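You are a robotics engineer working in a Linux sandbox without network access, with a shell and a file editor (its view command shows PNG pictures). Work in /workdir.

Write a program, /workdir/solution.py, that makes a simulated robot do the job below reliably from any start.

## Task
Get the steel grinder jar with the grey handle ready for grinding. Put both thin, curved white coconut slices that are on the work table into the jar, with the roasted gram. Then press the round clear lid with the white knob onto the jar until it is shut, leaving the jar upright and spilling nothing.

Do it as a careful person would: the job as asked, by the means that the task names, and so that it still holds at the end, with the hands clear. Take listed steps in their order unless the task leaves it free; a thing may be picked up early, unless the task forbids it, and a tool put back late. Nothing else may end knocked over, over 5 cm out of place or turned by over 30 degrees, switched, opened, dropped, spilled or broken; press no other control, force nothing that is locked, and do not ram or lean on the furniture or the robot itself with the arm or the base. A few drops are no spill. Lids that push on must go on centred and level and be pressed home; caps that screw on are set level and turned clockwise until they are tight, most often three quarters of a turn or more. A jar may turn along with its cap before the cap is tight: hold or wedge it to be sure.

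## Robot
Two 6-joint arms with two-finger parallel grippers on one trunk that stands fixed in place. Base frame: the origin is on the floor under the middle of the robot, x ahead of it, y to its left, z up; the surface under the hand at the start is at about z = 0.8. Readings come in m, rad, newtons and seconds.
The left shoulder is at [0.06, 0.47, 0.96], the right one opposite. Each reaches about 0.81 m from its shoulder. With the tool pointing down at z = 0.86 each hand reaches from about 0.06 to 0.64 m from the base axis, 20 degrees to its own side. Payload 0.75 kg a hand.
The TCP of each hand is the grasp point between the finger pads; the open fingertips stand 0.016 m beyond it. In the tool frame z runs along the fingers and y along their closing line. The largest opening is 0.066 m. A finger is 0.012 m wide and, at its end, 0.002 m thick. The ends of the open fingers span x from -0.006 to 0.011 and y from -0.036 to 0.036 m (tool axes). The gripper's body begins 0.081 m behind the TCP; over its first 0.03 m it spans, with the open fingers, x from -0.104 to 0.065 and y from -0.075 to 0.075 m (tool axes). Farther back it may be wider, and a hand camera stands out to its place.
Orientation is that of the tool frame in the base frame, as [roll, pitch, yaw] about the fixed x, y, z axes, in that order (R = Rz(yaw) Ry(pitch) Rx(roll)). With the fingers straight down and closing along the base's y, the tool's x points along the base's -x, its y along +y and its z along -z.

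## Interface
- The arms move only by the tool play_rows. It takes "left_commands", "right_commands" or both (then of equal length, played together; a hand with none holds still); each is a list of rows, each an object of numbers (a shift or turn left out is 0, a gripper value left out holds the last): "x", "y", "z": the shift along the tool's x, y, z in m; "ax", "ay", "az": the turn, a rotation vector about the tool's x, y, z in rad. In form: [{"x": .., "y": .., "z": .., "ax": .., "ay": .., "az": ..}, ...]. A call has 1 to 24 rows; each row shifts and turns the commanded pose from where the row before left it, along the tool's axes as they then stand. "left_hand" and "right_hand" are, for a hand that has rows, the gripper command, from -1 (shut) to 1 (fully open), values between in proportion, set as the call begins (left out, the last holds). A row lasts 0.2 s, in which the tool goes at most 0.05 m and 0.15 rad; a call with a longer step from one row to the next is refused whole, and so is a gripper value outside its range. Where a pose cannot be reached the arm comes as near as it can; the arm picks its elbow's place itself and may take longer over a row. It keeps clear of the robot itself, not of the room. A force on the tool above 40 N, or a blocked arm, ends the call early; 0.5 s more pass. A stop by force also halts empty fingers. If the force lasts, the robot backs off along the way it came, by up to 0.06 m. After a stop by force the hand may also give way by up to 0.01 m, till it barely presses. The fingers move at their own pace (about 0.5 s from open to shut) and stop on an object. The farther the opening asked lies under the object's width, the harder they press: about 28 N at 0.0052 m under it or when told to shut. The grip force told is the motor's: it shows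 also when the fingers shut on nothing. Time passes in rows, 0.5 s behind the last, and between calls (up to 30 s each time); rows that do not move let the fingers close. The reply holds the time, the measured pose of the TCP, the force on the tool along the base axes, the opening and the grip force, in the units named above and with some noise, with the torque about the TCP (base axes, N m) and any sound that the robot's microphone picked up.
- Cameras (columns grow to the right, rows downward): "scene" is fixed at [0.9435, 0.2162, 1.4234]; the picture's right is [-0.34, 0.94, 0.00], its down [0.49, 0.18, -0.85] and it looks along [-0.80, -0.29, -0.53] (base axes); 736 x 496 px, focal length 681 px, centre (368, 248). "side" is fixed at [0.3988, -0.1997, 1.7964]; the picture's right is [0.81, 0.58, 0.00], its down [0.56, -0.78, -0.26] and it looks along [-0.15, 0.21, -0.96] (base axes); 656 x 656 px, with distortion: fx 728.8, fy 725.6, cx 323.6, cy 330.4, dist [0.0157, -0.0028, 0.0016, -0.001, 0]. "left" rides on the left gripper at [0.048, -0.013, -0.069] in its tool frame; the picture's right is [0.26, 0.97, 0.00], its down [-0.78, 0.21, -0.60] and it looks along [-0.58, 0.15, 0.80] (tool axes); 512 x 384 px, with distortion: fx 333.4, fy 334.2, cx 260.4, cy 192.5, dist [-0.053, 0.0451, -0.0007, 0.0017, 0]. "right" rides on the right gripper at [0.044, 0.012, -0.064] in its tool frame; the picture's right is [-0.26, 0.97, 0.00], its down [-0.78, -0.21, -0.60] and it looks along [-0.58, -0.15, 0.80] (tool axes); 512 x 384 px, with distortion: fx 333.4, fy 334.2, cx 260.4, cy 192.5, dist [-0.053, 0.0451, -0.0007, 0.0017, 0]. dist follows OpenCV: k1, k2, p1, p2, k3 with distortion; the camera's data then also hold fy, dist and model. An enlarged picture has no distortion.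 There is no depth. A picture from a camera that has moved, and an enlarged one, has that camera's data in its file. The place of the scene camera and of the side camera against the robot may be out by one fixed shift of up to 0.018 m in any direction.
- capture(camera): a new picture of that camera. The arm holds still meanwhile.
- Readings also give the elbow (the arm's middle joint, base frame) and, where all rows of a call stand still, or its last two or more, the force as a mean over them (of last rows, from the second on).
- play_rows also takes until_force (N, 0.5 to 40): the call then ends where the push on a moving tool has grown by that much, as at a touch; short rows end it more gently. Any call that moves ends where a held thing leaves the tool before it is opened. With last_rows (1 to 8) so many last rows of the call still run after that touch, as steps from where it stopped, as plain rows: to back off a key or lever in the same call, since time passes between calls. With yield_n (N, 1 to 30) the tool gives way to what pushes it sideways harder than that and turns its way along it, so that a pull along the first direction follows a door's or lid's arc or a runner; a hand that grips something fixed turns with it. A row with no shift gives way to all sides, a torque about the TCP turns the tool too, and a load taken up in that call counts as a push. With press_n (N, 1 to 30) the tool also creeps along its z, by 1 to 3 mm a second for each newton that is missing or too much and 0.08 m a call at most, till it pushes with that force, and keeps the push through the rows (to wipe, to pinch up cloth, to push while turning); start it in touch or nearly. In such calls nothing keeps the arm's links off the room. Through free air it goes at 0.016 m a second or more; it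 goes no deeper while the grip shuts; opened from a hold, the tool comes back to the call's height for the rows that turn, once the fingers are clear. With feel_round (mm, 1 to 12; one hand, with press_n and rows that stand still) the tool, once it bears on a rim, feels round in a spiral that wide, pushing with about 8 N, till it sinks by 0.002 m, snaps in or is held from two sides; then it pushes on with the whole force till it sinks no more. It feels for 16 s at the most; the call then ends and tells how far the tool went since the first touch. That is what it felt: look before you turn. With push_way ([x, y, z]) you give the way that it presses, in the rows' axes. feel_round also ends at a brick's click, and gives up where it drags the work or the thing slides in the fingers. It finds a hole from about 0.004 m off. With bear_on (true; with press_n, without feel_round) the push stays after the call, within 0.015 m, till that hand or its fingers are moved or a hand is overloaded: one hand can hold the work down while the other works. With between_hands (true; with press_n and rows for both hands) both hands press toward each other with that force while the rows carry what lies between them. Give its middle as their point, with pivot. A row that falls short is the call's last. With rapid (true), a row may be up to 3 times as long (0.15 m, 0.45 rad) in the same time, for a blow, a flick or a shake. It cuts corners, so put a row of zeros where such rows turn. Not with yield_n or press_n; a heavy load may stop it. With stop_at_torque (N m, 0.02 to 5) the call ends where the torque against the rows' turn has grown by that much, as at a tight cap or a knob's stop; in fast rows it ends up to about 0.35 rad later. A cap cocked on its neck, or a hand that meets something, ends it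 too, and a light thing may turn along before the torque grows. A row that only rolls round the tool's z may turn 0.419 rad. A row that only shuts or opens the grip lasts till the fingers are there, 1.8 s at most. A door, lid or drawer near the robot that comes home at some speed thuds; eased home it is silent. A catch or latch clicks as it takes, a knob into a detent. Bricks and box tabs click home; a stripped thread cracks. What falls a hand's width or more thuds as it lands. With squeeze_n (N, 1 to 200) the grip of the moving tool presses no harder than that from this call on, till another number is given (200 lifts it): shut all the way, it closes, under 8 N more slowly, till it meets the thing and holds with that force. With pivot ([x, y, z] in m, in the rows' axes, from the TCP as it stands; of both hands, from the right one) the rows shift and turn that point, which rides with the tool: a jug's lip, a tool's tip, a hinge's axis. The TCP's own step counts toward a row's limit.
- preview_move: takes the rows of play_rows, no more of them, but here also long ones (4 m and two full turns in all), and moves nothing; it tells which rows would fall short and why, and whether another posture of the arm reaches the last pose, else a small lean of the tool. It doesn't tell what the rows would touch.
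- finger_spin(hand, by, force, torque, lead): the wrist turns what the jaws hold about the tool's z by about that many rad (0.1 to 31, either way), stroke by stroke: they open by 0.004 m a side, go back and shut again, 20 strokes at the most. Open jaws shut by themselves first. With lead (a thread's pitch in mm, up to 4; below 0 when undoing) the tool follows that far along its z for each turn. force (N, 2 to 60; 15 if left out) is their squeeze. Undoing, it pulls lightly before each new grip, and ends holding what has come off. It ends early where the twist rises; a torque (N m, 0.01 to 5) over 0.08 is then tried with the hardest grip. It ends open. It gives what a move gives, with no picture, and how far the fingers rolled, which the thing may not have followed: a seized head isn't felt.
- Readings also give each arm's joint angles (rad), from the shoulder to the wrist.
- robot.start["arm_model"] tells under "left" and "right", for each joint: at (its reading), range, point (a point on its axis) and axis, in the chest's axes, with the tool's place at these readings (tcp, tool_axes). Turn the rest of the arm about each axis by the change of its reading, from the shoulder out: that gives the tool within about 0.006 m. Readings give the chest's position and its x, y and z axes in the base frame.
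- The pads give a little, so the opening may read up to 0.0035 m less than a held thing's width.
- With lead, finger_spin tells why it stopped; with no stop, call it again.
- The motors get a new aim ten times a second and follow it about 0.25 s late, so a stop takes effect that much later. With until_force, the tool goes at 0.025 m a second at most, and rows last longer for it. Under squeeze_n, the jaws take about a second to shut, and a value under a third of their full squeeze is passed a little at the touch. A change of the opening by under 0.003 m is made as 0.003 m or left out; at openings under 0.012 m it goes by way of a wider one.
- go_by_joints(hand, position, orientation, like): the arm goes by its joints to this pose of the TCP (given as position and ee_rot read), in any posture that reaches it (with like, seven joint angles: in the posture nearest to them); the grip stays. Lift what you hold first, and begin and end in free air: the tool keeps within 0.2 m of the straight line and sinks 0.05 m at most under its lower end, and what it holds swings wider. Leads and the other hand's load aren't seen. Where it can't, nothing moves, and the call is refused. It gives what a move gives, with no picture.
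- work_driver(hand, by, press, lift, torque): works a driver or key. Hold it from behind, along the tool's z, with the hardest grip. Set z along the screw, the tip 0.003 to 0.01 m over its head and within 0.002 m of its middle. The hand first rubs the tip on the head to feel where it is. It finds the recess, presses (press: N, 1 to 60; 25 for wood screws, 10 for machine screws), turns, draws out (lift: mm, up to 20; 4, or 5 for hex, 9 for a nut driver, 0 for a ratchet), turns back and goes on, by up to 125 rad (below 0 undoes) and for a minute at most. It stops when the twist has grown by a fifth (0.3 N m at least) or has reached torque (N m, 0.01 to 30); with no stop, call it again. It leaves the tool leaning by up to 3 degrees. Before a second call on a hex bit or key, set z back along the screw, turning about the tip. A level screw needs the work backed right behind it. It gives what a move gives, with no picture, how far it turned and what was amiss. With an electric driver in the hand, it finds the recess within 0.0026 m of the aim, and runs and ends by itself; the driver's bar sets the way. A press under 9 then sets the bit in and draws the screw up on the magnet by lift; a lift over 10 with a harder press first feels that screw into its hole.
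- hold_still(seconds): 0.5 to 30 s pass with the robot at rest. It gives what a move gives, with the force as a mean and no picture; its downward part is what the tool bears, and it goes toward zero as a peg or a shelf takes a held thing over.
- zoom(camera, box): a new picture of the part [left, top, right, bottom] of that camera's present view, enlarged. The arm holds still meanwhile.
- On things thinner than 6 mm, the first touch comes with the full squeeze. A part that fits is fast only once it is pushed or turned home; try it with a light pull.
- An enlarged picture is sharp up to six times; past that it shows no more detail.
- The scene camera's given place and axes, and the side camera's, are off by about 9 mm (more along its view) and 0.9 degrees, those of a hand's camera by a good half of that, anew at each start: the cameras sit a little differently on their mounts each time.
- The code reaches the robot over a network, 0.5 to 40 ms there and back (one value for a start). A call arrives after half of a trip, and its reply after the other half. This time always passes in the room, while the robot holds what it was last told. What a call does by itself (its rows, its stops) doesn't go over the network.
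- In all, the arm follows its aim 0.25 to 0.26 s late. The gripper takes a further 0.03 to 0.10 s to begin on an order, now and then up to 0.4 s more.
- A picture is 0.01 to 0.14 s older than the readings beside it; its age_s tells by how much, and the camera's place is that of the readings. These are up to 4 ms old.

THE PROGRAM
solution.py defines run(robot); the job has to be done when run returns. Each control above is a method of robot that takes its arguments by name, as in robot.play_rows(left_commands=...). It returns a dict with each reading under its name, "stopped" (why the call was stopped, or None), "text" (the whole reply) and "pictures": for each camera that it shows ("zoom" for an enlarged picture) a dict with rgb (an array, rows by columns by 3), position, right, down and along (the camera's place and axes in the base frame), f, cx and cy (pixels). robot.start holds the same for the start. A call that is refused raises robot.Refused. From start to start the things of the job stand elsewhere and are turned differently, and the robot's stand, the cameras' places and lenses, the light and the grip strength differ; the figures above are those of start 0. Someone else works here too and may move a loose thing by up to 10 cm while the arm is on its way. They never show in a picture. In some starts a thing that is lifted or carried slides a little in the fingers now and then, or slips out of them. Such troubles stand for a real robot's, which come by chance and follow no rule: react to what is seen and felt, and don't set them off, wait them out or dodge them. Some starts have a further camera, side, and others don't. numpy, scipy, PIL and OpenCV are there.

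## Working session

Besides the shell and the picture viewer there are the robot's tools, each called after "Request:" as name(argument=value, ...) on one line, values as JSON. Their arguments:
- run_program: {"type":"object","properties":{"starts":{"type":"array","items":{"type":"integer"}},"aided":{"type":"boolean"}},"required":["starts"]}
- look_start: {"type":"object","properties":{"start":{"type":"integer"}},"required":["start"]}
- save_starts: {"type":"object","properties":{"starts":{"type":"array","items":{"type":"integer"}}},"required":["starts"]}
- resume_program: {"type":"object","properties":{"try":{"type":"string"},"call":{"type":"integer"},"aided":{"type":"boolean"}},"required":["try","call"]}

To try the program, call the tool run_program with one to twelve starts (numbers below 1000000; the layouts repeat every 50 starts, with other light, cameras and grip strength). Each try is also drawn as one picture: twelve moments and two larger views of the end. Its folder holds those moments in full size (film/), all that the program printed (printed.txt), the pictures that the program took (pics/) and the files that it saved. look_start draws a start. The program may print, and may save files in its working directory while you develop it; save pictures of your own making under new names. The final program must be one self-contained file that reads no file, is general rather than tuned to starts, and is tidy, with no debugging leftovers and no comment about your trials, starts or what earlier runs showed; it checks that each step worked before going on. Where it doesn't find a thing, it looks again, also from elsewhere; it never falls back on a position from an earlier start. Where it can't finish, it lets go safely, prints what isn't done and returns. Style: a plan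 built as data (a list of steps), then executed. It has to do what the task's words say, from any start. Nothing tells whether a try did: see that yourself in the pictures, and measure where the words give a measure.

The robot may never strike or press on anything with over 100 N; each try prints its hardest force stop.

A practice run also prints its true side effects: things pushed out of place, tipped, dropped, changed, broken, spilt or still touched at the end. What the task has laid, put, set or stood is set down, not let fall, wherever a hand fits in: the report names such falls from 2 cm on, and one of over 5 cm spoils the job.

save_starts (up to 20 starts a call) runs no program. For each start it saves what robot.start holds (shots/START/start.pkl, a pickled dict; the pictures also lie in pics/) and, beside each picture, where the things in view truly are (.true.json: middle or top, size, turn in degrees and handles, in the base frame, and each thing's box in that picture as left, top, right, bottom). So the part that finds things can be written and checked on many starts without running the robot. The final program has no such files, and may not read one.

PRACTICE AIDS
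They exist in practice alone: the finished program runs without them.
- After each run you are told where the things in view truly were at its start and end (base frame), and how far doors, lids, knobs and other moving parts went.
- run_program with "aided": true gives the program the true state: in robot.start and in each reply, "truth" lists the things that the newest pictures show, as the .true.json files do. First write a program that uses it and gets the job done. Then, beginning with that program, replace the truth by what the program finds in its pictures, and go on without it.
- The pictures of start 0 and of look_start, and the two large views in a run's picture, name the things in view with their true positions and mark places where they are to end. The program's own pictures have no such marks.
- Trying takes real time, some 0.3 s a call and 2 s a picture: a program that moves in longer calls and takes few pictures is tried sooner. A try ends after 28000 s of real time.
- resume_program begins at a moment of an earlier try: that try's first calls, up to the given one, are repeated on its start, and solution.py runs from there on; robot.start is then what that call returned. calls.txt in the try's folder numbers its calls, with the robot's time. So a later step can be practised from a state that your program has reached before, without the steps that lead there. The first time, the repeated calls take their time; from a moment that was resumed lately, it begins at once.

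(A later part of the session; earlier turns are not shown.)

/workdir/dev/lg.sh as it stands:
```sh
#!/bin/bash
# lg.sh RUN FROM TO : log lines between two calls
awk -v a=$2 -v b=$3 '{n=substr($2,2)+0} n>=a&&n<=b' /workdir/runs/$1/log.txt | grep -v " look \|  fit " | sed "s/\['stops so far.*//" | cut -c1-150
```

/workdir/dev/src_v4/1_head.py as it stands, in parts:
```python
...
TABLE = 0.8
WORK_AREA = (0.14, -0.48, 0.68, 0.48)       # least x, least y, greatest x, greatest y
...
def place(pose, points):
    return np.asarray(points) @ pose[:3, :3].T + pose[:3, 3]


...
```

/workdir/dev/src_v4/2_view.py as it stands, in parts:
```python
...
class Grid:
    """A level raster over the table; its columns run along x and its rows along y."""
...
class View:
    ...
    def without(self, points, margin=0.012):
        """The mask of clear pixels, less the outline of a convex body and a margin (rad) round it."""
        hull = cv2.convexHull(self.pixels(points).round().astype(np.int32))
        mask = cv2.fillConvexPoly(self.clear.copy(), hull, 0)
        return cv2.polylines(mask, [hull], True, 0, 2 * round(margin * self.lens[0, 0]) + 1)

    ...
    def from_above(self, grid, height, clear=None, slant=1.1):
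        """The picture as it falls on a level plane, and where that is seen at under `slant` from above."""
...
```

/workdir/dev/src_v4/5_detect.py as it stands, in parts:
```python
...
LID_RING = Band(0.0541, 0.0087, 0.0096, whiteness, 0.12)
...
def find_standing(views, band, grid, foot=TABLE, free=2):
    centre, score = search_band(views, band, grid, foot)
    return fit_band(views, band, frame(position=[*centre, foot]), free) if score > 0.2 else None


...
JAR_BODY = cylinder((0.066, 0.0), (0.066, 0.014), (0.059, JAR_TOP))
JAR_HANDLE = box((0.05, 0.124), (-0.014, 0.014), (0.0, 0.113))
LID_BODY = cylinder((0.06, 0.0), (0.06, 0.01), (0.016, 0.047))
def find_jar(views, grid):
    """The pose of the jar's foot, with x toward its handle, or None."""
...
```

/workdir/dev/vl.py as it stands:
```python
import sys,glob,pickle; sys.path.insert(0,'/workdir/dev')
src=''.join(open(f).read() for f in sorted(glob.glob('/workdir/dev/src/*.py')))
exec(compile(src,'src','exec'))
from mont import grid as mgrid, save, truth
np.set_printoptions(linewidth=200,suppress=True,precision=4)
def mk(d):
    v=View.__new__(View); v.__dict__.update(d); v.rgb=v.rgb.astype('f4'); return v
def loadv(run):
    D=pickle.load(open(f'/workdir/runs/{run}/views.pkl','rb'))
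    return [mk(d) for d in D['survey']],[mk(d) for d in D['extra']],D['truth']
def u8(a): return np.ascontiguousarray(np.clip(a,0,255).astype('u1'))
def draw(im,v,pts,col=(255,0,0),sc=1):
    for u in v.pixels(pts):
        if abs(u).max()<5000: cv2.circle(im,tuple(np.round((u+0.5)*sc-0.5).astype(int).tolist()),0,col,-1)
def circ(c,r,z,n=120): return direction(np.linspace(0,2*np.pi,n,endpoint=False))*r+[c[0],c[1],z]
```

```bash
cd /workdir; cat > dev/r22.py <<'E'
import json,glob,sys
rows=[]
for f in sorted(glob.glob(f'runs/{sys.argv[1]}_*/res.jsonl')):
    for l in open(f):
        r=json.loads(l); r['run']=f.split('/')[1]; rows.append(r)
for r in sorted(rows,key=lambda r:(r['mode'],r['kind'],r['pitch'])):
    print(r['run'][9:],'#%d'%r['n'],r['mode'],r['kind'],'p',r['pitch'],'rel',r['rel'],'hrel',r['hrel'],'t',r['tilt0'],r['tilt'],'F',[round(x) for x in r['fs']],'z',[round(1e3*x) for x in r.get('z',[])],'hand %.0f'%(1e3*r.get('hand',0)),'went',[round(1e3*x) for x in r['went']],r.get('err','')[:30])
E
python3 dev/r22.py 045; grep -h "stopped\|!!" runs/045_*/log.txt | cut -c1-250
```

```text
12 #63 rake 4 p -30 rel -78 hrel 0 t 8 8 F [4, -2, -3, -4, -4, -4] z [0, 0, 0, 0, 0, 0] hand 76 went [66, 10] 
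12 #122 rake 4 p -30 rel -30 hrel -180 t 8 8 F [7, 20] z [0, 0] hand 0 went [0, 0]  after the stop); the commande
12 #150 rake 4 p -30 rel -11 hrel 0 t 8 8 F [4, 16, 16, 15, 13, 15] z [0, 0, 0, 0, 1, 0] hand 73 went [60, -11] 
20 #63 rake 4 p 0 rel 162 hrel -180 t 7 7 F [8] z [0] hand 0 went [0, 0]  after the stop); the commande
20 #149 rake 4 p 0 rel 142 hrel -180 t 7 7 F [7] z [0] hand 0 went [0, 0]  after the stop); the commande
20 #118 rake 4 p 30 rel -98 hrel -180 t 7 7 F [5, 12, 14, 14, 13, 11] z [0, 0, 0, 0, 0, 0] hand 75 went [66, 5] 
20 #372 rake 5 p -15 rel 5 hrel 0 t 15 15 F [4, -3, -1, -2, -2, -1] z [1, 0, 1, 0, 0, 0] hand 74 went [64, 1] 
27 #119 rake 5 p -15 rel 176 hrel -180 t 15 15 F [5, -1, 0, 0, 1, 0] z [0, 0, 0, 0, 0, 0] hand 75 went [66, -1] 
27 #150 rake 5 p -15 rel 11 hrel 0 t 15 15 F [9] z [0] hand 0 went [0, 0]  after the stop); the commande
24 #386 rake 5 p 0 rel -15 hrel 0 t 15 15 F [9, 1, 1, 1, 1, 1] z [0, 0, -1, -1, -1, -1] hand 75 went [61, -3] 
12 #316 rake 5 p 15 rel 79 hrel 0 t 15 15 F [4, 1, 1, 0, 0, 1] z [-1, -1, -1, -1, -1, -1] hand 75 went [32, 0] 
20 #255 rake 5 p 15 rel -10 hrel -180 t 15 15 F [4, 0, -3, -2, -1, -3] z [-1, -1, -2, -2, -2, -2] hand 75 went [65, 4] 
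24 #304 rake 5 p 15 rel 78 hrel 0 t 15 15 F [6, 21, 13, 13] z [-1, -1, -1, -1] hand 0 went [37, 6]  after the stop); the commande
12 #257 rake 5 p 30 rel -133 hrel -180 t 34 15 F [3, -3, -3, -5, -4, -5] z [0, -1, -1, -1, 0, -1] hand 75 went [59, 8] 
12 #287 rake 5 p 30 rel -158 hrel 0 t 15 15 F [3, -3, -1, -1, 0, -1] z [-1, -1, -1, -1, -1, -1] hand 76 went [62, 6] 
27 #176 rake 5 p 30 rel -73 hrel -180 t 15 15 F [4, 8, 10, 14, 11, 8] z [1, 0, 1, 0, 0, 0] hand 76 went [35, -2] 
20 #88 top 4 p -30 rel 153 hrel -89 t 7 7 F [4, 10, 10, 12, 8] z [4, 4, 4, 4, 2] hand 66 went [57, -1] 
24 #90 top 4 p -30 rel 51 hrel 47 t 8 8 F [4, 6, 4, 3, 2] z [3, 0, 1, 4, 3] hand 60 went [0, 2] 
12 #94 top 4 p -15 rel 177 hrel 146 t 8 8 F [6, -1, 0, 0, -4] z [3, 3, 3, 3, -1] hand 63 went [40, 0] 
12 #181 top 4 p -15 rel -141 hrel 15 t 8 8 F [4, -6, -6, -6, -7] z [4, 1, 5, 3, 4] hand 60 went [0, 1] 
12 #38 top 4 p 0 rel -59 hrel -173 t 8 8 F [4, -1, -6, -6, -6] z [3, 3, -1, 0, 3] hand 59 went [2, 0] 
20 #177 top 4 p 0 rel 63 hrel -150 t 7 7 F [4, -3, 2, 1, -2] z [3, 3, 3, 3, 3] hand 61 went [36, 4] 
24 #39 top 4 p 15 rel 61 hrel -71 t 8 8 F [4, 3, 2, 2, 3] z [3, 0, 3, 3, 2] hand 60 went [2, 2] 
24 #197 top 4 p 15 rel 41 hrel -96 t 8 8 F [4, 7, -8, -7, 2] z [3, -1, 0, 4, 3] hand 59 went [0, 1] 
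20 #204 top 4 p 30 rel 140 hrel 42 t 7 7 F [6, 14, 13, 8, 11] z [3, 2, 2, 2, 2] hand 60 went [59, -1] 
24 #171 top 4 p 30 rel 63 hrel -160 t 8 8 F [3, 7, 2, 3, 2] z [3, -1, 1, 3, 3] hand 59 went [1, 2] 
12 #396 top 5 p -30 rel 179 hrel -156 t 15 15 F [5, -4, -6, -7, -8] z [2, 0, 0, 1, 2] hand 61 went [2, -1] 
27 #90 top 5 p -30 rel -141 hrel -22 t 15 15 F [5, -2, -3, -2, -2] z [2, 2, 2, 2, 2] hand 60 went [59, -1] 
20 #284 top 5 p -15 rel 17 hrel -26 t 15 15 F [4, 0, -4, -6, -5] z [4, 3, 1, 1, 4] hand 59 went [15, 1] 
20 #402 top 5 p -15 rel -95 hrel 5 t 15 15 F [5, -2, -1, -2, -4] z [3, 3, 3, 3, 3] hand 59 went [56, -2] 
24 #223 top 5 p 0 rel 8 hrel 45 t 34 15 F [3, 0, 1, -1, -2] z [2, 2, 2, 2, 2] hand 60 went [58, -3] 
24 #360 top 5 p 0 rel 158 hrel -25 t 15 15 F [5, 16, 13, 14, 14] z [2, 2, 2, 2, 2] hand 60 went [62, 2] 
20 #345 top 5 p 30 rel 32 hrel -45 t 15 15 F [5, 2, -2, -4, -6] z [3, 3, 0, 0, 0] hand 62 went [16, 2] 
24 #276 top 5 p 30 rel -19 hrel 93 t 15 15 F [6, 0, 0, -1, -1] z [3, 2, 2, 2, 2] hand 61 went [60, -1] 
27 #206 top 5 p 30 rel 2 hrel -148 t 15 15 F [4, 8, 3, 3, 2] z [3, 0, 2, 2, 3] hand 60 went [2, 0] 
20 #40 topn 4 p -30 rel 147 hrel -89 t 8 7 F [3, 9] z [4, 1] hand 52 went [6, 2] 
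27 #39 topn 4 p -15 rel 131 hrel 70 t 8 8 F [8, 8] z [3, 3] hand 59 went [57, 3] 
27 #64 topn 4 p -15 rel 133 hrel -137 t 8 7 F [5, 8] z [3, 3] hand 58 went [55, 1] 
12 #210 topn 4 p 15 rel -109 hrel 93 t 8 8 F [3, 9] z [3, -1] hand 50 went [3, -1] 
24 #64 topn 4 p 15 rel 4 hrel -169 t 8 8 F [4, 8] z [4, 0] hand 42 went [-1, 3] 
24 #119 topn 4 p 15 rel 60 hrel -110 t 8 8 F [6, 3] z [3, 1] hand 57 went [21, 7] 
24 #145 topn 4 p 15 rel 21 hrel -148 t 8 8 F [5, 8] z [3, -1] hand 44 went [-2, 3] 
12 #370 topn 5 p -30 rel 96 hrel -95 t 15 15 F [5, 8] z [3, 1] hand 49 went [47, -10] 
20 #231 topn 5 p -30 rel 9 hrel -68 t 34 15 F [5, 9] z [3, 2] hand 50 went [56, -4] 
20 #314 topn 5 p -30 rel 17 hrel -175 t 15 15 F [3, 9] z [3, 2] hand 52 went [58, -1] 
12 #233 topn 5 p -15 rel -113 hrel 158 t 34 34 F [3, 9] z [2, -1] hand 49 went [10, -6] 
27 #262 topn 5 p -15 rel -24 hrel -38 t 15 15 F [6, 4] z [3, 0] hand 55 went [18, 3] 
12 #347 topn 5 p 15 rel -74 hrel -157 t 15 15 F [6, 8] z [2, -1] hand 57 went [23, -1] 
24 #252 topn 5 p 30 rel -17 hrel -144 t 15 15 F [5, 8] z [2, 1] hand 49 went [59, -2] 
24 #335 topn 5 p 30 rel -65 hrel 44 t 15 15 F [6, 10] z [2, 2] hand 52 went [58, -4] 
27 #234 topn 5 p 30 rel 91 hrel 119 t 15 15 F [3, 7] z [3, 4] hand 57 went [57, 1] 
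 294.0 #142      r [ 282.8 -199.8  815.2] F [2.2 0.9 0.4] w 0.0124 g 0.5 stopped in row 6 (right hand): the force on the tool passed its limit at 40 N (the readings are from after the stop); the commanded pose is now the measured one 
 179.1 #80      r [ 245.  -211.   815.8] F [1.9 1.6 5.1] w 0.0125 g 0.1 stopped in row 7 (right hand): the force on the tool passed its limit at 40 N (the readings are from after the stop); the commanded pose is now the measured one 
 332.8 #169      r [ 310.6 -176.2  816.1] F [ 0.5 -0.2  2.3] w 0.0119 g 0.1 stopped in row 6 (right hand): the force on the tool passed its limit at 40 N (the readings are from after the stop); the commanded pose is now the measured one 
 632.8 #327      r [ 377.5 -271.7  817.2] F [-1.7 -2.5  0.4] w 0.0125 g 0.9 stopped in row 6 (right hand): the force on the tool passed its limit at 40 N (the readings are from after the stop); the commanded pose is now the measured one 
 331.5 #168      r [ 298.4 -301.4  815.9] F [8.3 4.4 7.3] w 0.0123 g 0.8 stopped in row 6 (right hand): the force on the tool passed its limit at 40 N (the readings are from after the stop); the commanded pose is now the measured one 
```

```bash
cd /workdir
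cat > /tmp/a.py <<'E'
exec(open('dev/vl.py').read())
ims=[]
for run in ('043_start2','043_start12','043_start24'):
    _,V,T=loadv(run)
    V=V[:12]
    area=Grid(WORK_AREA,0.002)
    jar=find_jar(V,area); lid=find_standing(V,LID_RING,area)
    hidden = place(jar, JAR_BODY), place(jar, JAR_HANDLE), place(lid, LID_BODY)
    n=0
    for view in V:
        clear = view.clear
        for body in hidden: clear = clear & view.without(body, 0.006)
        n=n+view.from_above(area, TABLE + 0.004, clear)[1].astype(int)
    pal=np.array([(0,0,0),(255,0,0),(255,160,0),(255,255,0),(0,200,0)]+[(0,120,255)]*10,'u1')
    im=pal[n]
    for x in (0.2,0.3,0.4,0.5,0.6): im[:,round((x-0.14)/0.002)]//=2
    for y in np.arange(-0.4,0.41,0.1): im[round((y+0.48)/0.002)]//=2
    ims.append(cv2.resize(im,None,fx=1.6,fy=1.6,interpolation=0))
cv2.imwrite('/tmp/a.png',np.hstack(ims)[...,::-1])
E
python3 /tmp/a.py; python3 dev/tdet.py; cp /tmp/a.png /tmp/b.png; python3 /tmp/a.py
```

```text
TP 233
[[12.03 37.42  5.6   0.18  0.25 -0.41]
 [12.49 38.47  6.02  0.24  0.26 -0.27]
 [18.19 44.95  6.66  0.28  0.26 -0.24]
 [34.98 50.02  7.84  0.48  0.37 -0.12]
 [60.62 56.31  9.08  0.59  0.49 -0.06]
 [76.92 58.03  9.48  0.61  0.51  0.02]
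 [79.5  60.34  9.73  0.65  0.51  0.03]]
FP 2
lowTP [0.18 0.2  0.24 0.24 0.25 0.26 0.27 0.27 0.27 0.27 0.27 0.27]
033_start18 1 [79.83 57.99  5.22  0.23  0.55 -0.39]
033_start18 4 [84.73 64.95  5.38  0.2   0.55 -0.39]
miss [('031_start5', 6), ('033_start18', 1), ('033_start18', 1), ('033_start18', 4), ('033_start18', 4)]
```

View /tmp/a.png

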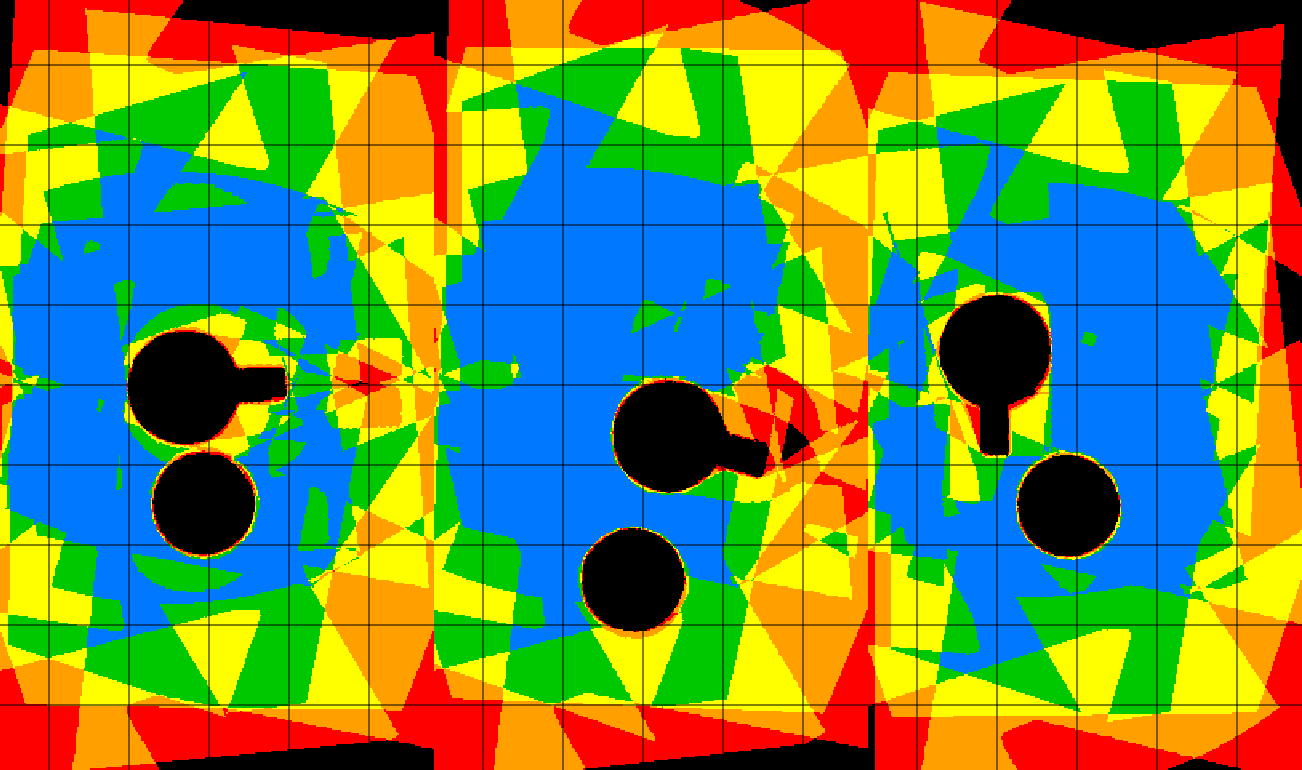

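```bash
cd /workdir; grep -l "no longer where\|jar False\|has been moved" runs/*/log.txt | head -20; grep -h "no longer where\|jar False\|has been moved" runs/*/log.txt | cut -c1-150 | head -30; python3 - <<'E'
import glob,re,numpy as np
# things that moved while no hand was near
for f in sorted(glob.glob('runs/0*/log.txt')):
    last={}; hands={}
    for l in open(f):
        m=re.search(r'  ([lr]) \[\s*(\S+)\s+(\S+)\s+(\S+?)\s*\] F',l)
        if m: hands[m.group(1)]=np.array([float(x) for x in m.groups()[1:]])/1e3
        m=re.search(r'#(\d+) +truth (coconut slice[\d.]+|jar spindle|grinder jar lid) \[(.*?)\]',l)
        if m:
            c=np.array(m.group(3).split(),float); k=m.group(2)
            if k in last and np.linalg.norm(c-last[k])>0.015 and abs(c[2]-last[k][2])<0.003 and c[2]<0.84 and hands and min(h[2] for h in hands.values())>0.87 and 'slice' not in k: print(f,m.group(1),k,last[k],c,hands)
            last[k]=c
E
```

```text
runs/015_start0/log.txt
runs/031_start4/log.txt
runs/037_start27/log.txt
 332.9 jar False [318.2  24.2]
 172.0 #85 jar False [266.4   9.5]
 666.5 #285 !! pinch the slice is no longer where it was
1106.9 #449 !! pinch the slice is no longer where it was
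```

```bash
cd /workdir; cat dev/src/4_calib.py; dev/lg.sh 036_start9 38 110 | cut -c1-170
```

```text
# ------------------------------------------------------------------------------- calibration

def find_mount(arm, views):
    """Shifts the camera's mount so that the open fingertips lie where the pictures show them."""
    grey = cv2.resize(np.mean([view.rgb.mean(-1) for view in views], 0), None, fx=4, fy=4)
    dark, light = np.percentile(grey, 10), np.percentile(grey[:len(grey) // 2], 30)
    mask = cv2.morphologyEx((grey < 0.55 * dark + 0.45 * light).astype(np.uint8), cv2.MORPH_OPEN, np.ones((5, 5)))
    labels, count = ndimage.label(mask)
    fingers = np.argsort(np.bincount(labels.ravel())[1:])[-2:] + 1
    if count < 2:
        raise Trouble(f"the {arm.name} camera does not show its fingers")
    blobs = [(np.argwhere(labels == label)[:, ::-1] + 0.5) / 4 - 0.5 for label in fingers]
    blobs.sort(key=lambda blob: blob[:, 0].mean())
    rays, corners = [], []
    for side, blob in zip((-1, 1), blobs):
        tip = blob[np.argmax(blob @ [-side * 0.6, -0.8])]
        ray = arm.mount[:3, :3] @ views[0].rays(tip[None])[0]
        rays.append(np.cross(np.eye(3), ray / np.linalg.norm(ray)))
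        corners.append(rays[-1] @ [FINGER_SECTIONS[0][2], side * views[0].opening / 2, FINGERTIP[2]])
    position = np.linalg.lstsq(np.vstack(rays), np.concatenate(corners), rcond=None)[0]
    if np.linalg.norm(position - arm.told_mount[:3, 3]) > 0.03:
        raise Trouble(f"the {arm.name} camera does not show its fingertips")
    arm.mount = frame(arm.mount[:3, :3], position)


@dataclass
class Grain:
    """The marks in the table's grain that one picture shows."""
    rays: np.ndarray
    looks: np.ndarray

    @classmethod
    def of(cls, view):
        grid = Grid.around(view.pose[:2, 3] + 0.6 * view.pose[:2, 2] * (view.pose[2, 3] - TABLE),
                           min(0.35, 1.3 * (view.pose[2, 3] - TABLE)), 0.001)
        rgb, seen = view.from_above(grid, TABLE)
        grey = rgb.mean(-1)
        level = masked_blur(grey, seen, 10)
        detail = np.clip(128 + 250 * seen * (grey - level) / (level + 10), 0, 255).astype(np.uint8)
        sift = cv2.SIFT_create(2000, contrastThreshold=0.02)
        marks = sift.detect(detail, cv2.erode(seen.astype(np.uint8), np.ones((9, 9))))
        marks = list({mark.pt: mark for mark in marks}.values())
        if not marks:
            return cls(np.zeros((0, 3)), np.zeros((0, 128), np.float32))
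        for mark in marks:
            mark.angle = 0.0
        marks, looks = sift.compute(detail, marks)
        spots = grid.xy([np.array(mark.pt) - 0.25 for mark in marks])
        return cls(view.rays(view.pixels(np.c_[spots, np.full(len(spots), TABLE)])), looks)


def on_table(camera, rays):
    """Where rays meet the table, and how that changes with a shift and a turn of the camera."""
    rays = rays @ camera[:3, :3].T
    reach = rays * ((TABLE - camera[2, 3]) / rays[:, 2:])
    slide = np.eye(3)[:2] - (rays[:, :2] / rays[:, 2:])[:, :, None] * UP
    swing = np.cross(np.eye(3), reach[:, None, :]).transpose(0, 2, 1)
    return camera[:2, 3] + reach[:, :2], np.concatenate([slide, slide @ swing], 2)


def match_grain(spots, looks, other_spots, other_looks, radius):
    """The index pairs of marks that look alike and lie within `radius` of each other."""
    if min(len(spots), len(other_spots)) < 12:
        return np.zeros((2, 0), int)
    near = cKDTree(spots).sparse_distance_matrix(cKDTree(other_spots), radius, output_type="ndarray")
    likeness = np.zeros((len(spots), len(other_spots)), np.float32)
    likeness[near["i"], near["j"]] = (looks @ other_looks.T)[near["i"], near["j"]] / 512 ** 2
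    first = np.flatnonzero(likeness.max(1) > 0.85)
    second = likeness[first].argmax(1)
    if len(first) < 12:
        return np.zeros((2, 0), int)
    agree = cv2.findHomography(spots[first] * 1000, other_spots[second] * 1000, cv2.RANSAC, 1.5)[1].ravel() > 0
    return np.array([first, second])[:, agree & (agree.sum() >= 20)]


class TableMap:
    """The table's grain, by which the arms are calibrated and later pictures are placed."""

    WOBBLE = np.repeat([0.001, 0.0015], 3)      # of a single picture about the arm's model
    NOISE = 0.0006

    def __init__(self, shots):
        """Fits the errors of the arms so that all `shots`, (arm, view) each, agree on the grain."""
        grains = [Grain.of(view) for _, view in shots]
        spots = [on_table(view.pose, grain.rays)[0] for (_, view), grain in zip(shots, grains)]
        links = []
        for i in range(len(shots)):
            for j in range(i):
                pairs = match_grain(spots[i], grains[i].looks, spots[j], grains[j].looks, 0.08)
                pairs = pairs[:, ::pairs.shape[1] // 80 + 1]
                if pairs.size:
                    links.append(((i, grains[i].rays[pairs[0]]), (j, grains[j].rays[pairs[1]])))
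        self.links = len(links)
        self.adjust(shots, links)
        self.spots = np.vstack([on_table(view.pose, grain.rays)[0] for (_, view), grain in zip(shots, grains)])
        self.looks = np.vstack([grain.looks for grain in grains])
        shared = np.vstack([on_table(shots[i][1].pose, rays)[0] for (i, rays), _ in links])
        self.near_edge = np.percentile(shared[:, 0], 0.5)

    def adjust(self, shots, links):
        arms = list(dict.fromkeys(arm for arm, _ in shots))
        each = len(Arm.ERROR_SPREAD)
        spread = np.r_[np.tile(Arm.ERROR_SPREAD, len(arms)), np.tile(self.WOBBLE, len(shots))]
        values = np.zeros(len(spread))
        for tolerance in (100, 30, 10, 4, 2, 2, 2, None):
            slopes = []
            for index, (arm, view) in enumerate(shots):
                own = each * arms.index(arm) + np.arange(each)
                wobble = each * len(arms) + 6 * index + np.arange(6)
                arm.errors = values[own]
                arm.locate(view)
                slope = np.zeros((6, len(values)))
                for column, errors in zip(own, arm.errors + 1e-5 * np.eye(each)):
                    slope[:, column] = gap(view.pose, arm.modelled(view.joints, errors) @ arm.camera_mount(errors)) / 1e-5
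                slope[:, wobble] = np.eye(6)
                slopes.append(slope)
                self.shift(view, values[wobble])
            if tolerance is None:
                break
            normal, pull = np.diag(spread ** -2), -values / spread ** 2
            self.misses = []
            for (i, rays), (j, other_rays) in links:
                here, by_here = on_table(shots[i][1].pose, rays)
                there, by_there = on_table(shots[j][1].pose, other_rays)
                miss = (here - there) / self.NOISE
                self.misses.append(np.median(np.linalg.norm(miss, axis=1)))
                weight = np.repeat(1 / (1 + (miss ** 2).sum(1) / tolerance ** 2), 2)
                local = np.concatenate([by_here, -by_there], 2).reshape(-1, 12) / self.NOISE
                both = np.vstack([slopes[i], slopes[j]])
                normal += both.T @ (local.T * weight @ local) @ both
                pull -= both.T @ (local.T @ (weight * miss.ravel()))
            values = values + np.linalg.solve(normal, pull)
        self.values = values

    @staticmethod
    def shift(view, change):
        motion = nudge(change, view.pose[:3, 3].copy())
        view.pose, view.hand = motion @ view.pose, motion @ view.hand

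    def settle(self, view):
        """Moves a new picture the little that makes it fit the grain; tells whether it could."""
        grain = Grain.of(view)
        spots = on_table(view.pose, grain.rays)[0]
        if len(spots) < 12:
            return False
        near = np.flatnonzero(cKDTree(spots).query(self.spots, distance_upper_bound=0.01)[0] < 0.01)
        first, second = match_grain(spots, grain.looks, self.spots[near], self.looks[near], 0.01)
        self.matched = len(first)
        if not len(first):
            return False
        noise = self.NOISE * max(1.0, np.sqrt(len(first) / 80))

        def misses(change):
            camera = nudge(change, view.pose[:3, 3]) @ view.pose
            miss = on_table(camera, grain.rays[first])[0] - self.spots[near[second]]
            return np.r_[miss.ravel() / noise, change / (1.5 * self.WOBBLE)]

        self.shift(view, least_squares(misses, np.zeros(6), x_scale=self.WOBBLE).x)
        return True


 100.1 #39      r [ 291.2 -335.  1051.4] F [11.4  7.4  4.2] w 0.0661 g 0.0  
 104.0 #40      r [ 257.  -501.7 1077.1] F [ 1.   0.1 -8.5] w 0.0661 g 0.1  
 104.0 #40 calib 5.8s 42 edge 265.0 [0.77 1.27]
 104.0 #40 pick 0.5s open 0.022 right [ 376.  -196.6  816. ] pitch 0 roll 0 twist -1.1 cost 0.2
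 116.0 #41      l [ 318.   316.4 1117.4] F [-10.    3.6  -8.7] w 0.0661 g 0.1  
 117.5 #42      l [ 318.2  316.2 1117.7] F [-8.6  4.1 -6.6] w 0.0661 g 0.1  
 119.9 #44      r [ 256.8 -503.5 1077. ] F [ 6.7 -2.7  2.1] w 0.022 g 0.1  
 125.2 #45      r [ 372.2 -190.   985.6] F [-12.3 -11.   -3. ] w 0.022 g 0.1  
 126.0 #46      r [ 372.3 -189.8  985.7] F [-11.6 -11.1  -2.3] w 0.022 g 0.0  
 127.1 #47      r [ 378.  -195.2  965.2] F [1.9 3.  5.7] w 0.022 g 0.0  
 127.1 #49 jar True [378.8  88.9]
 129.4 #50      r [ 375.1 -197.4  903.2] F [2.6 1.1 6.2] w 0.022 g 0.0  
 131.2 #51      r [ 376.2 -195.5  844. ] F [3.3 1.4 6.1] w 0.022 g 0.0  
 131.2 #52 shows True
 132.6 #53      r [ 375.9 -195.8  825. ] F [2.2 2.  5.3] w 0.022 g 0.1  
 133.5 #54      r [ 375.1 -197.5  819.9] F [-2.5 -1.7  5. ] w 0.022 g 0.1  
 134.5 #55      r [ 375.2 -197.1  816.9] F [-6.6 -5.7  3.6] w 0.022 g 0.1  
 135.5 #56      r [ 375.5 -196.7  815.8] F [-13.7 -11.3   7.5] w 0.0213 g 0.1  
 136.4 #57      r [ 375.8 -196.4  815.7] F [-3.  -3.8 14.4] w 0.0209 g 0.0  
 137.3 #58      r [ 375.9 -196.3  815.7] F [-0.9 -1.  19.9] w 0.0209 g 0.1  
 138.3 #59      r [ 376.1 -195.8  815.5] F [-2.6  0.  19.4] w 0.0228 g 2.7  
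 138.3 #59 lowered [ 0.1  0.8  1.5  1.5 -2.5  0.3]
 139.4 #60      r [ 375.7 -196.1  815.6] F [-1.1 -2.2 -0.8] w 0.022 g 0.1  
 140.4 #61      r [ 375.9 -195.8  815.6] F [-2.7 -3.1  7.9] w 0.0224 g 1.6  
 140.4 #61 touched [-0.1  0.8  1.6] 7.9
 142.9 #62      r [ 376.5 -195.7  815.7] F [-5.1 -5.2  5.8] w 0.0087 g 14.8  
 142.9 #62       truth coconut slice0.043 [ 0.379 -0.19   0.803] 6 172.0
 142.9 #62 shut on 0.0087 14.8
 144.4 #63      r [ 374.3 -197.2  819.7] F [-1.3 -0.8 -8.9] w 0.0084 g 14.8  
 144.4 #63       truth coconut slice0.043 [ 0.377 -0.192  0.807] 5 172.0
 145.6 #64      r [ 376.6 -195.6  829.8] F [ -1.   -0.7 -10.5] w 0.0084 g 14.7  
 145.6 #64       truth coconut slice0.043 [ 0.379 -0.19   0.817] 6 172.0
 147.3 #65      r [ 377.3 -196.6  874.2] F [ -0.6   0.  -10.2] w 0.0084 g 14.4  
 147.3 #65       truth coconut slice0.043 [ 0.38  -0.191  0.862] 6 172.0
 149.2 #66      r [ 375.8 -195.6  963.9] F [-0.3 -0.1 -9.3] w 0.0084 g 14.8  
 149.2 #66       truth coconut slice0.043 [ 0.379 -0.189  0.952] 6 172.0
 153.8 #67      r [369.5  86.5 983.4] F [-17.1 -28.   -7.8] w 0.0084 g 14.8  
 153.8 #67       truth coconut slice0.043 [0.369 0.097 0.975] 32 -145.0
 155.2 #68      r [368.3  92.2 958.3] F [-14.8 -25.8  -5.1] w 0.0084 g 15.0  
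 155.2 #68       truth coconut slice0.043 [0.368 0.104 0.95 ] 31 -145.0
 155.2 #69       truth coconut slice0.043 [0.368 0.104 0.949] 31 -145.0
 155.2 #70 jar True [378.9  88.8]
 155.2 #70 bring 0.7s (array([-2.9, 15.7, 90.9]), 'pitch', 19, 'roll', 18, 'twist -0.5')
 156.8 #71      r [372.5 100.8 944.1] F [-13.9 -23.3  -2.8] w 0.0084 g 15.2  
 156.8 #71       truth coconut slice0.043 [0.371 0.115 0.936] 32 -146.0
 157.9 #72      r [372.2  99.7 940.8] F [ -7.3 -10.5  -0.3] w 0.0084 g 15.0  
 157.9 #72       truth coconut slice0.043 [0.371 0.113 0.933] 32 -145.0
 159.7 #73      r [378.  104.9 913.7] F [4.5 6.3 5.8] w 0.0084 g 14.3  
 159.7 #73       truth coconut slice0.043 [0.377 0.118 0.906] 32 -145.0
 160.6 #74      r [375.3 102.5 903.5] F [-16.4 -26.6  -2.6] w 0.0084 g 15.3  
 160.6 #74       truth coconut slice0.043 [0.374 0.116 0.895] 31 -145.0
 161.7 #75      r [376.  105.  900.1] F [-11.9 -20.6  -0.8] w 0.0084 g 14.5  
 161.7 #75       truth coconut slice0.043 [0.374 0.118 0.892] 32 -145.0
 162.7 #76      r [377.6 106.2 896. ] F [5.8 6.9 5.8] w 0.0084 g 15.0  
 162.7 #76       truth coconut slice0.043 [0.376 0.12  0.888] 33 -146.0
 163.6 #77      r [376.1 104.6 890.8] F [5.5 8.9 5.3] w 0.0084 g 14.9  
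 163.6 #77       truth coconut slice0.043 [0.375 0.118 0.882] 32 -145.0
 163.6 #77 lowered [ 0.1  0.  -0.2  1.9  0.2  1.9]
 163.6 #79 jar True [378.8  88.8]
 165.7 #80      r [376.3 103.9 890.4] F [0.3 1.6 0.9] w 0.0205 g 0.1  
 165.7 #80       truth coconut slice0.043 [0.374 0.124 0.859] 32 -142.0
 168.0 #81      r [372.8  99.1 919.4] F [-1.1 -0.4 -8.2] w 0.0205 g 0.1  
 168.0 #81       truth coconut slice0.043 [0.374 0.123 0.859] 15 -139.0
 170.2 #82      r [ 360.4   76.7 1015.3] F [ 7.2 10.7 -3.1] w 0.0205 g 0.0  
 173.9 #83      r [ 316.6 -140.1 1125.8] F [11.9 13.4  9. ] w 0.0205 g 0.0  
 175.7 #84      r [ 316.5 -140.4 1125.7] F [11.  12.3  7.1] w 0.0657 g 0.2  
 177.6 #86      l [ 320.2  313.9 1118.2] F [ 0.   1.  -0.9] w 0.0661 g 0.0  
 182.3 #87      l [ 363.9   81.9 1010. ] F [-9.3 19.4 -6.7] w 0.0661 g 0.2  
 182.3 #89 jar True [378.6  89.7]
 182.3 #90 in jar: seen 1 true 1 
 182.3 #90 count 1 240.0
 182.3 #90 pick 0.4s open 0.022 right [ 493.5 -103.6  816. ] pitch 0 roll 0 twist 0.3 cost 0.3
 188.3 #91      l [ 377.1  327.  1113.4] F [-1.1 -1.2 -8.6] w 0.0661 g 0.1  
 188.3 #91       truth coconut slice0.043 [0.374 0.123 0.859] 14 -139.0
 189.9 #92      l [ 377.3  327.1 1113.9] F [ 3.2 -1.5 -5.9] w 0.0661 g 0.0  
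 191.9 #94      r [ 317.4 -139.1 1126.4] F [6.3 4.4 0.3] w 0.0224 g 0.1  
 195.1 #95      r [ 469.2 -121.7  984.3] F [-24.5 -18.4  -8.8] w 0.0224 g 0.1  
 196.2 #96      r [ 479.5 -115.9  963.5] F [3.5 3.4 6.6] w 0.0224 g 0.0  
 196.2 #98 jar True [378.6  88.7]
 198.2 #99      r [ 491.8 -106.7  905.3] F [4.7 4.2 6.4] w 0.0224 g 0.1  
 200.1 #100      r [ 494.1 -101.7  844.3] F [4.3 3.6 6.6] w 0.0224 g 0.0  
 200.1 #101 shows True
 201.5 #102      r [ 493. -101.  825.] F [5.3 6.  5.6] w 0.0224 g 0.0  
 203.1 #103      r [ 491.3 -105.3  815.6] F [25.1 22.3 -3.4] w 0.0224 g 0.0  
 204.4 #104      r [ 493.9 -104.3  815.6] F [-6.2 -4.3  4.2] w 0.0224 g 0.2  
 205.3 #105      r [ 494.1 -103.9  815.8] F [-17.8 -15.1   1.4] w 0.0224 g 0.0  
 206.3 #106      r [ 494.2 -103.1  815.6] F [3.8 2.1 5.6] w 0.0224 g 0.1  
 206.3 #106 lowered [ 0.7  0.5  1.6  2.1 -5.7  2.9]
 207.4 #107      r [ 493.8 -102.7  815.6] F [17.6 15.1 -1.5] w 0.0224 g 0.0  
 208.3 #108      r [ 493.8 -102.7  815.6] F [19.8 16.6  4.6] w 0.0228 g 1.0  
 208.3 #108 touched [0.4 0.8 1.6] 4.6
 211.1 #109      r [ 493.4 -103.1  815.8] F [4.4 4.3 0.1] w 0.0065 g 20.4  
 211.1 #109       truth coconut slice0.052 [ 0.489 -0.103  0.803] 31 43.0
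 211.1 #109 shut on 0.0065 20.4
 212.6 #110      r [ 492.2 -104.8  822.6] F [ -1.8  -1.2 -10.2] w 0.0065 g 19.2  
 212.6 #110       truth coconut slice0.052 [ 0.488 -0.105  0.81 ] 31 43.0
```

```bash
cd /workdir; grep "survey\|pick\|!!\|shows" runs/037_start27/log.txt | cut -c1-210; grep "truth coco" runs/037_start27/log.txt | awk '{print $1,$2,$5,$6,$7,$8,$9,$10,$11}' | tail -32
```

```text
 102.3 #38 survey 7.5s jar [445.6  -7.9] -86 lid [380.3 149.1 800. ] [([273.6, -258.9], [18.6, 45.7, 7.3], 0.45), ([408.1, -227.9], [37.8, 56.1, 9.0], 0.41)]
 102.3 #38 pick 0.4s open 0.022 right [ 276.5 -259.8  816. ] pitch 0 roll 0 twist -1.1 cost 0.3
 128.8 #48 shows True
 172.8 #77 !! bring the right arm was stopped in row 7 (right hand): the held thing left the tool; the commanded pose is now the measured one
 310.8 #131 survey 7.8s jar [445.4  -8.1] -88 lid [380.3 148.9 800. ] [([408.2, -227.9], [37.7, 56.1, 9.0], 0.4)]
 310.8 #131 pick 0.4s open 0.022 right [ 407.  -225.1  816. ] pitch 0 roll 0 twist 1.3 cost 0.3
 323.9 #139 shows True
 507.3 #225 survey 7.8s jar [445.7  -8.1] -88 lid [380.3 148.6 800. ] []
 642.8 #274 survey 7.9s jar [445.6  -8.3] -88 lid [380.3 149.2 800. ] [([642.8, 464.6], [65.9, 58.2, 5.5], 0.34)]
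 642.8 #274 pick 0.5s open 0.022 left [635.5 461.4 816. ] pitch 0 roll 0 twist -2.7 cost 1.4
 666.5 #285 shows False
 666.5 #285 !! pinch the slice is no longer where it was
 809.1 #338 survey 8.4s jar [445.6  -8.2] -88 lid [380.3 148.9 800. ] []
 946.7 #388 survey 8.7s jar [445.6  -8.2] -88 lid [380.3 148.7 800. ] []
1083.5 #438 survey 8.6s jar [445.7  -8.3] -88 lid [380.3 149.2 800. ] [([645.2, 465.6], [67.0, 51.1, 5.6], 0.36)]
1083.5 #438 pick 0.5s open 0.022 left [633.3 460.5 816. ] pitch 0 roll 0 twist -2.8 cost 2.6
1106.9 #449 shows False
1106.9 #449 !! pinch the slice is no longer where it was
1249.0 #501 survey 8.7s jar [445.8  -8. ] -88 lid [380.3 148.9 800. ] []
1386.8 #552 survey 8.4s jar [445.8  -8.2] -88 lid [380.3 148.7 800. ] []
0.0 #0 slice0.052 [ 0.411 -0.23 0.803] 34 103.0
0.0 #0 slice0.043 [ 0.286 -0.255 0.803] 8 178.0
163.2 #72 slice0.043 [ 0.289 -0.253 0.804] 17 170.0
164.8 #73 slice0.043 [ 0.288 -0.255 0.815] 33 169.0
165.7 #74 slice0.043 [ 0.289 -0.253 0.821] 34 169.0
167.7 #75 slice0.043 [ 0.289 -0.255 0.864] 34 169.0
169.8 #76 slice0.043 [ 0.29 -0.252 0.954] 35 168.0
172.8 #77 slice0.043 [ 0.111 -0.112 0.047] 172 36.0
337.9 #150 slice0.052 [ 0.416 -0.229 0.805] 8 106.0
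339.5 #151 slice0.052 [ 0.412 -0.232 0.808] 9 106.0
340.8 #152 slice0.052 [ 0.417 -0.23 0.818] 8 106.0
342.6 #153 slice0.052 [ 0.417 -0.23 0.863] 8 106.0
344.5 #154 slice0.052 [ 0.419 -0.23 0.952] 8 106.0
348.7 #155 slice0.052 [ 0.461 -0.006 0.964] 10 126.0
349.8 #156 slice0.052 [ 0.465 -0.001 0.949] 10 126.0
351.6 #159 slice0.052 [0.468 0.004 0.926] 10 127.0 
353.2 #160 slice0.052 [0.468 0.006 0.897] 10 127.0 
354.5 #161 slice0.052 [0.467 0.004 0.889] 10 126.0 
355.5 #162 slice0.052 [0.467 0.005 0.883] 10 126.0 
357.0 #163 slice0.052 [0.467 0.005 0.877] 10 126.0 
358.9 #166 slice0.052 [0.477 0.009 0.857] 15 140.0 
649.2 #275 slice0.052 [0.477 0.009 0.857] 16 139.0 
```

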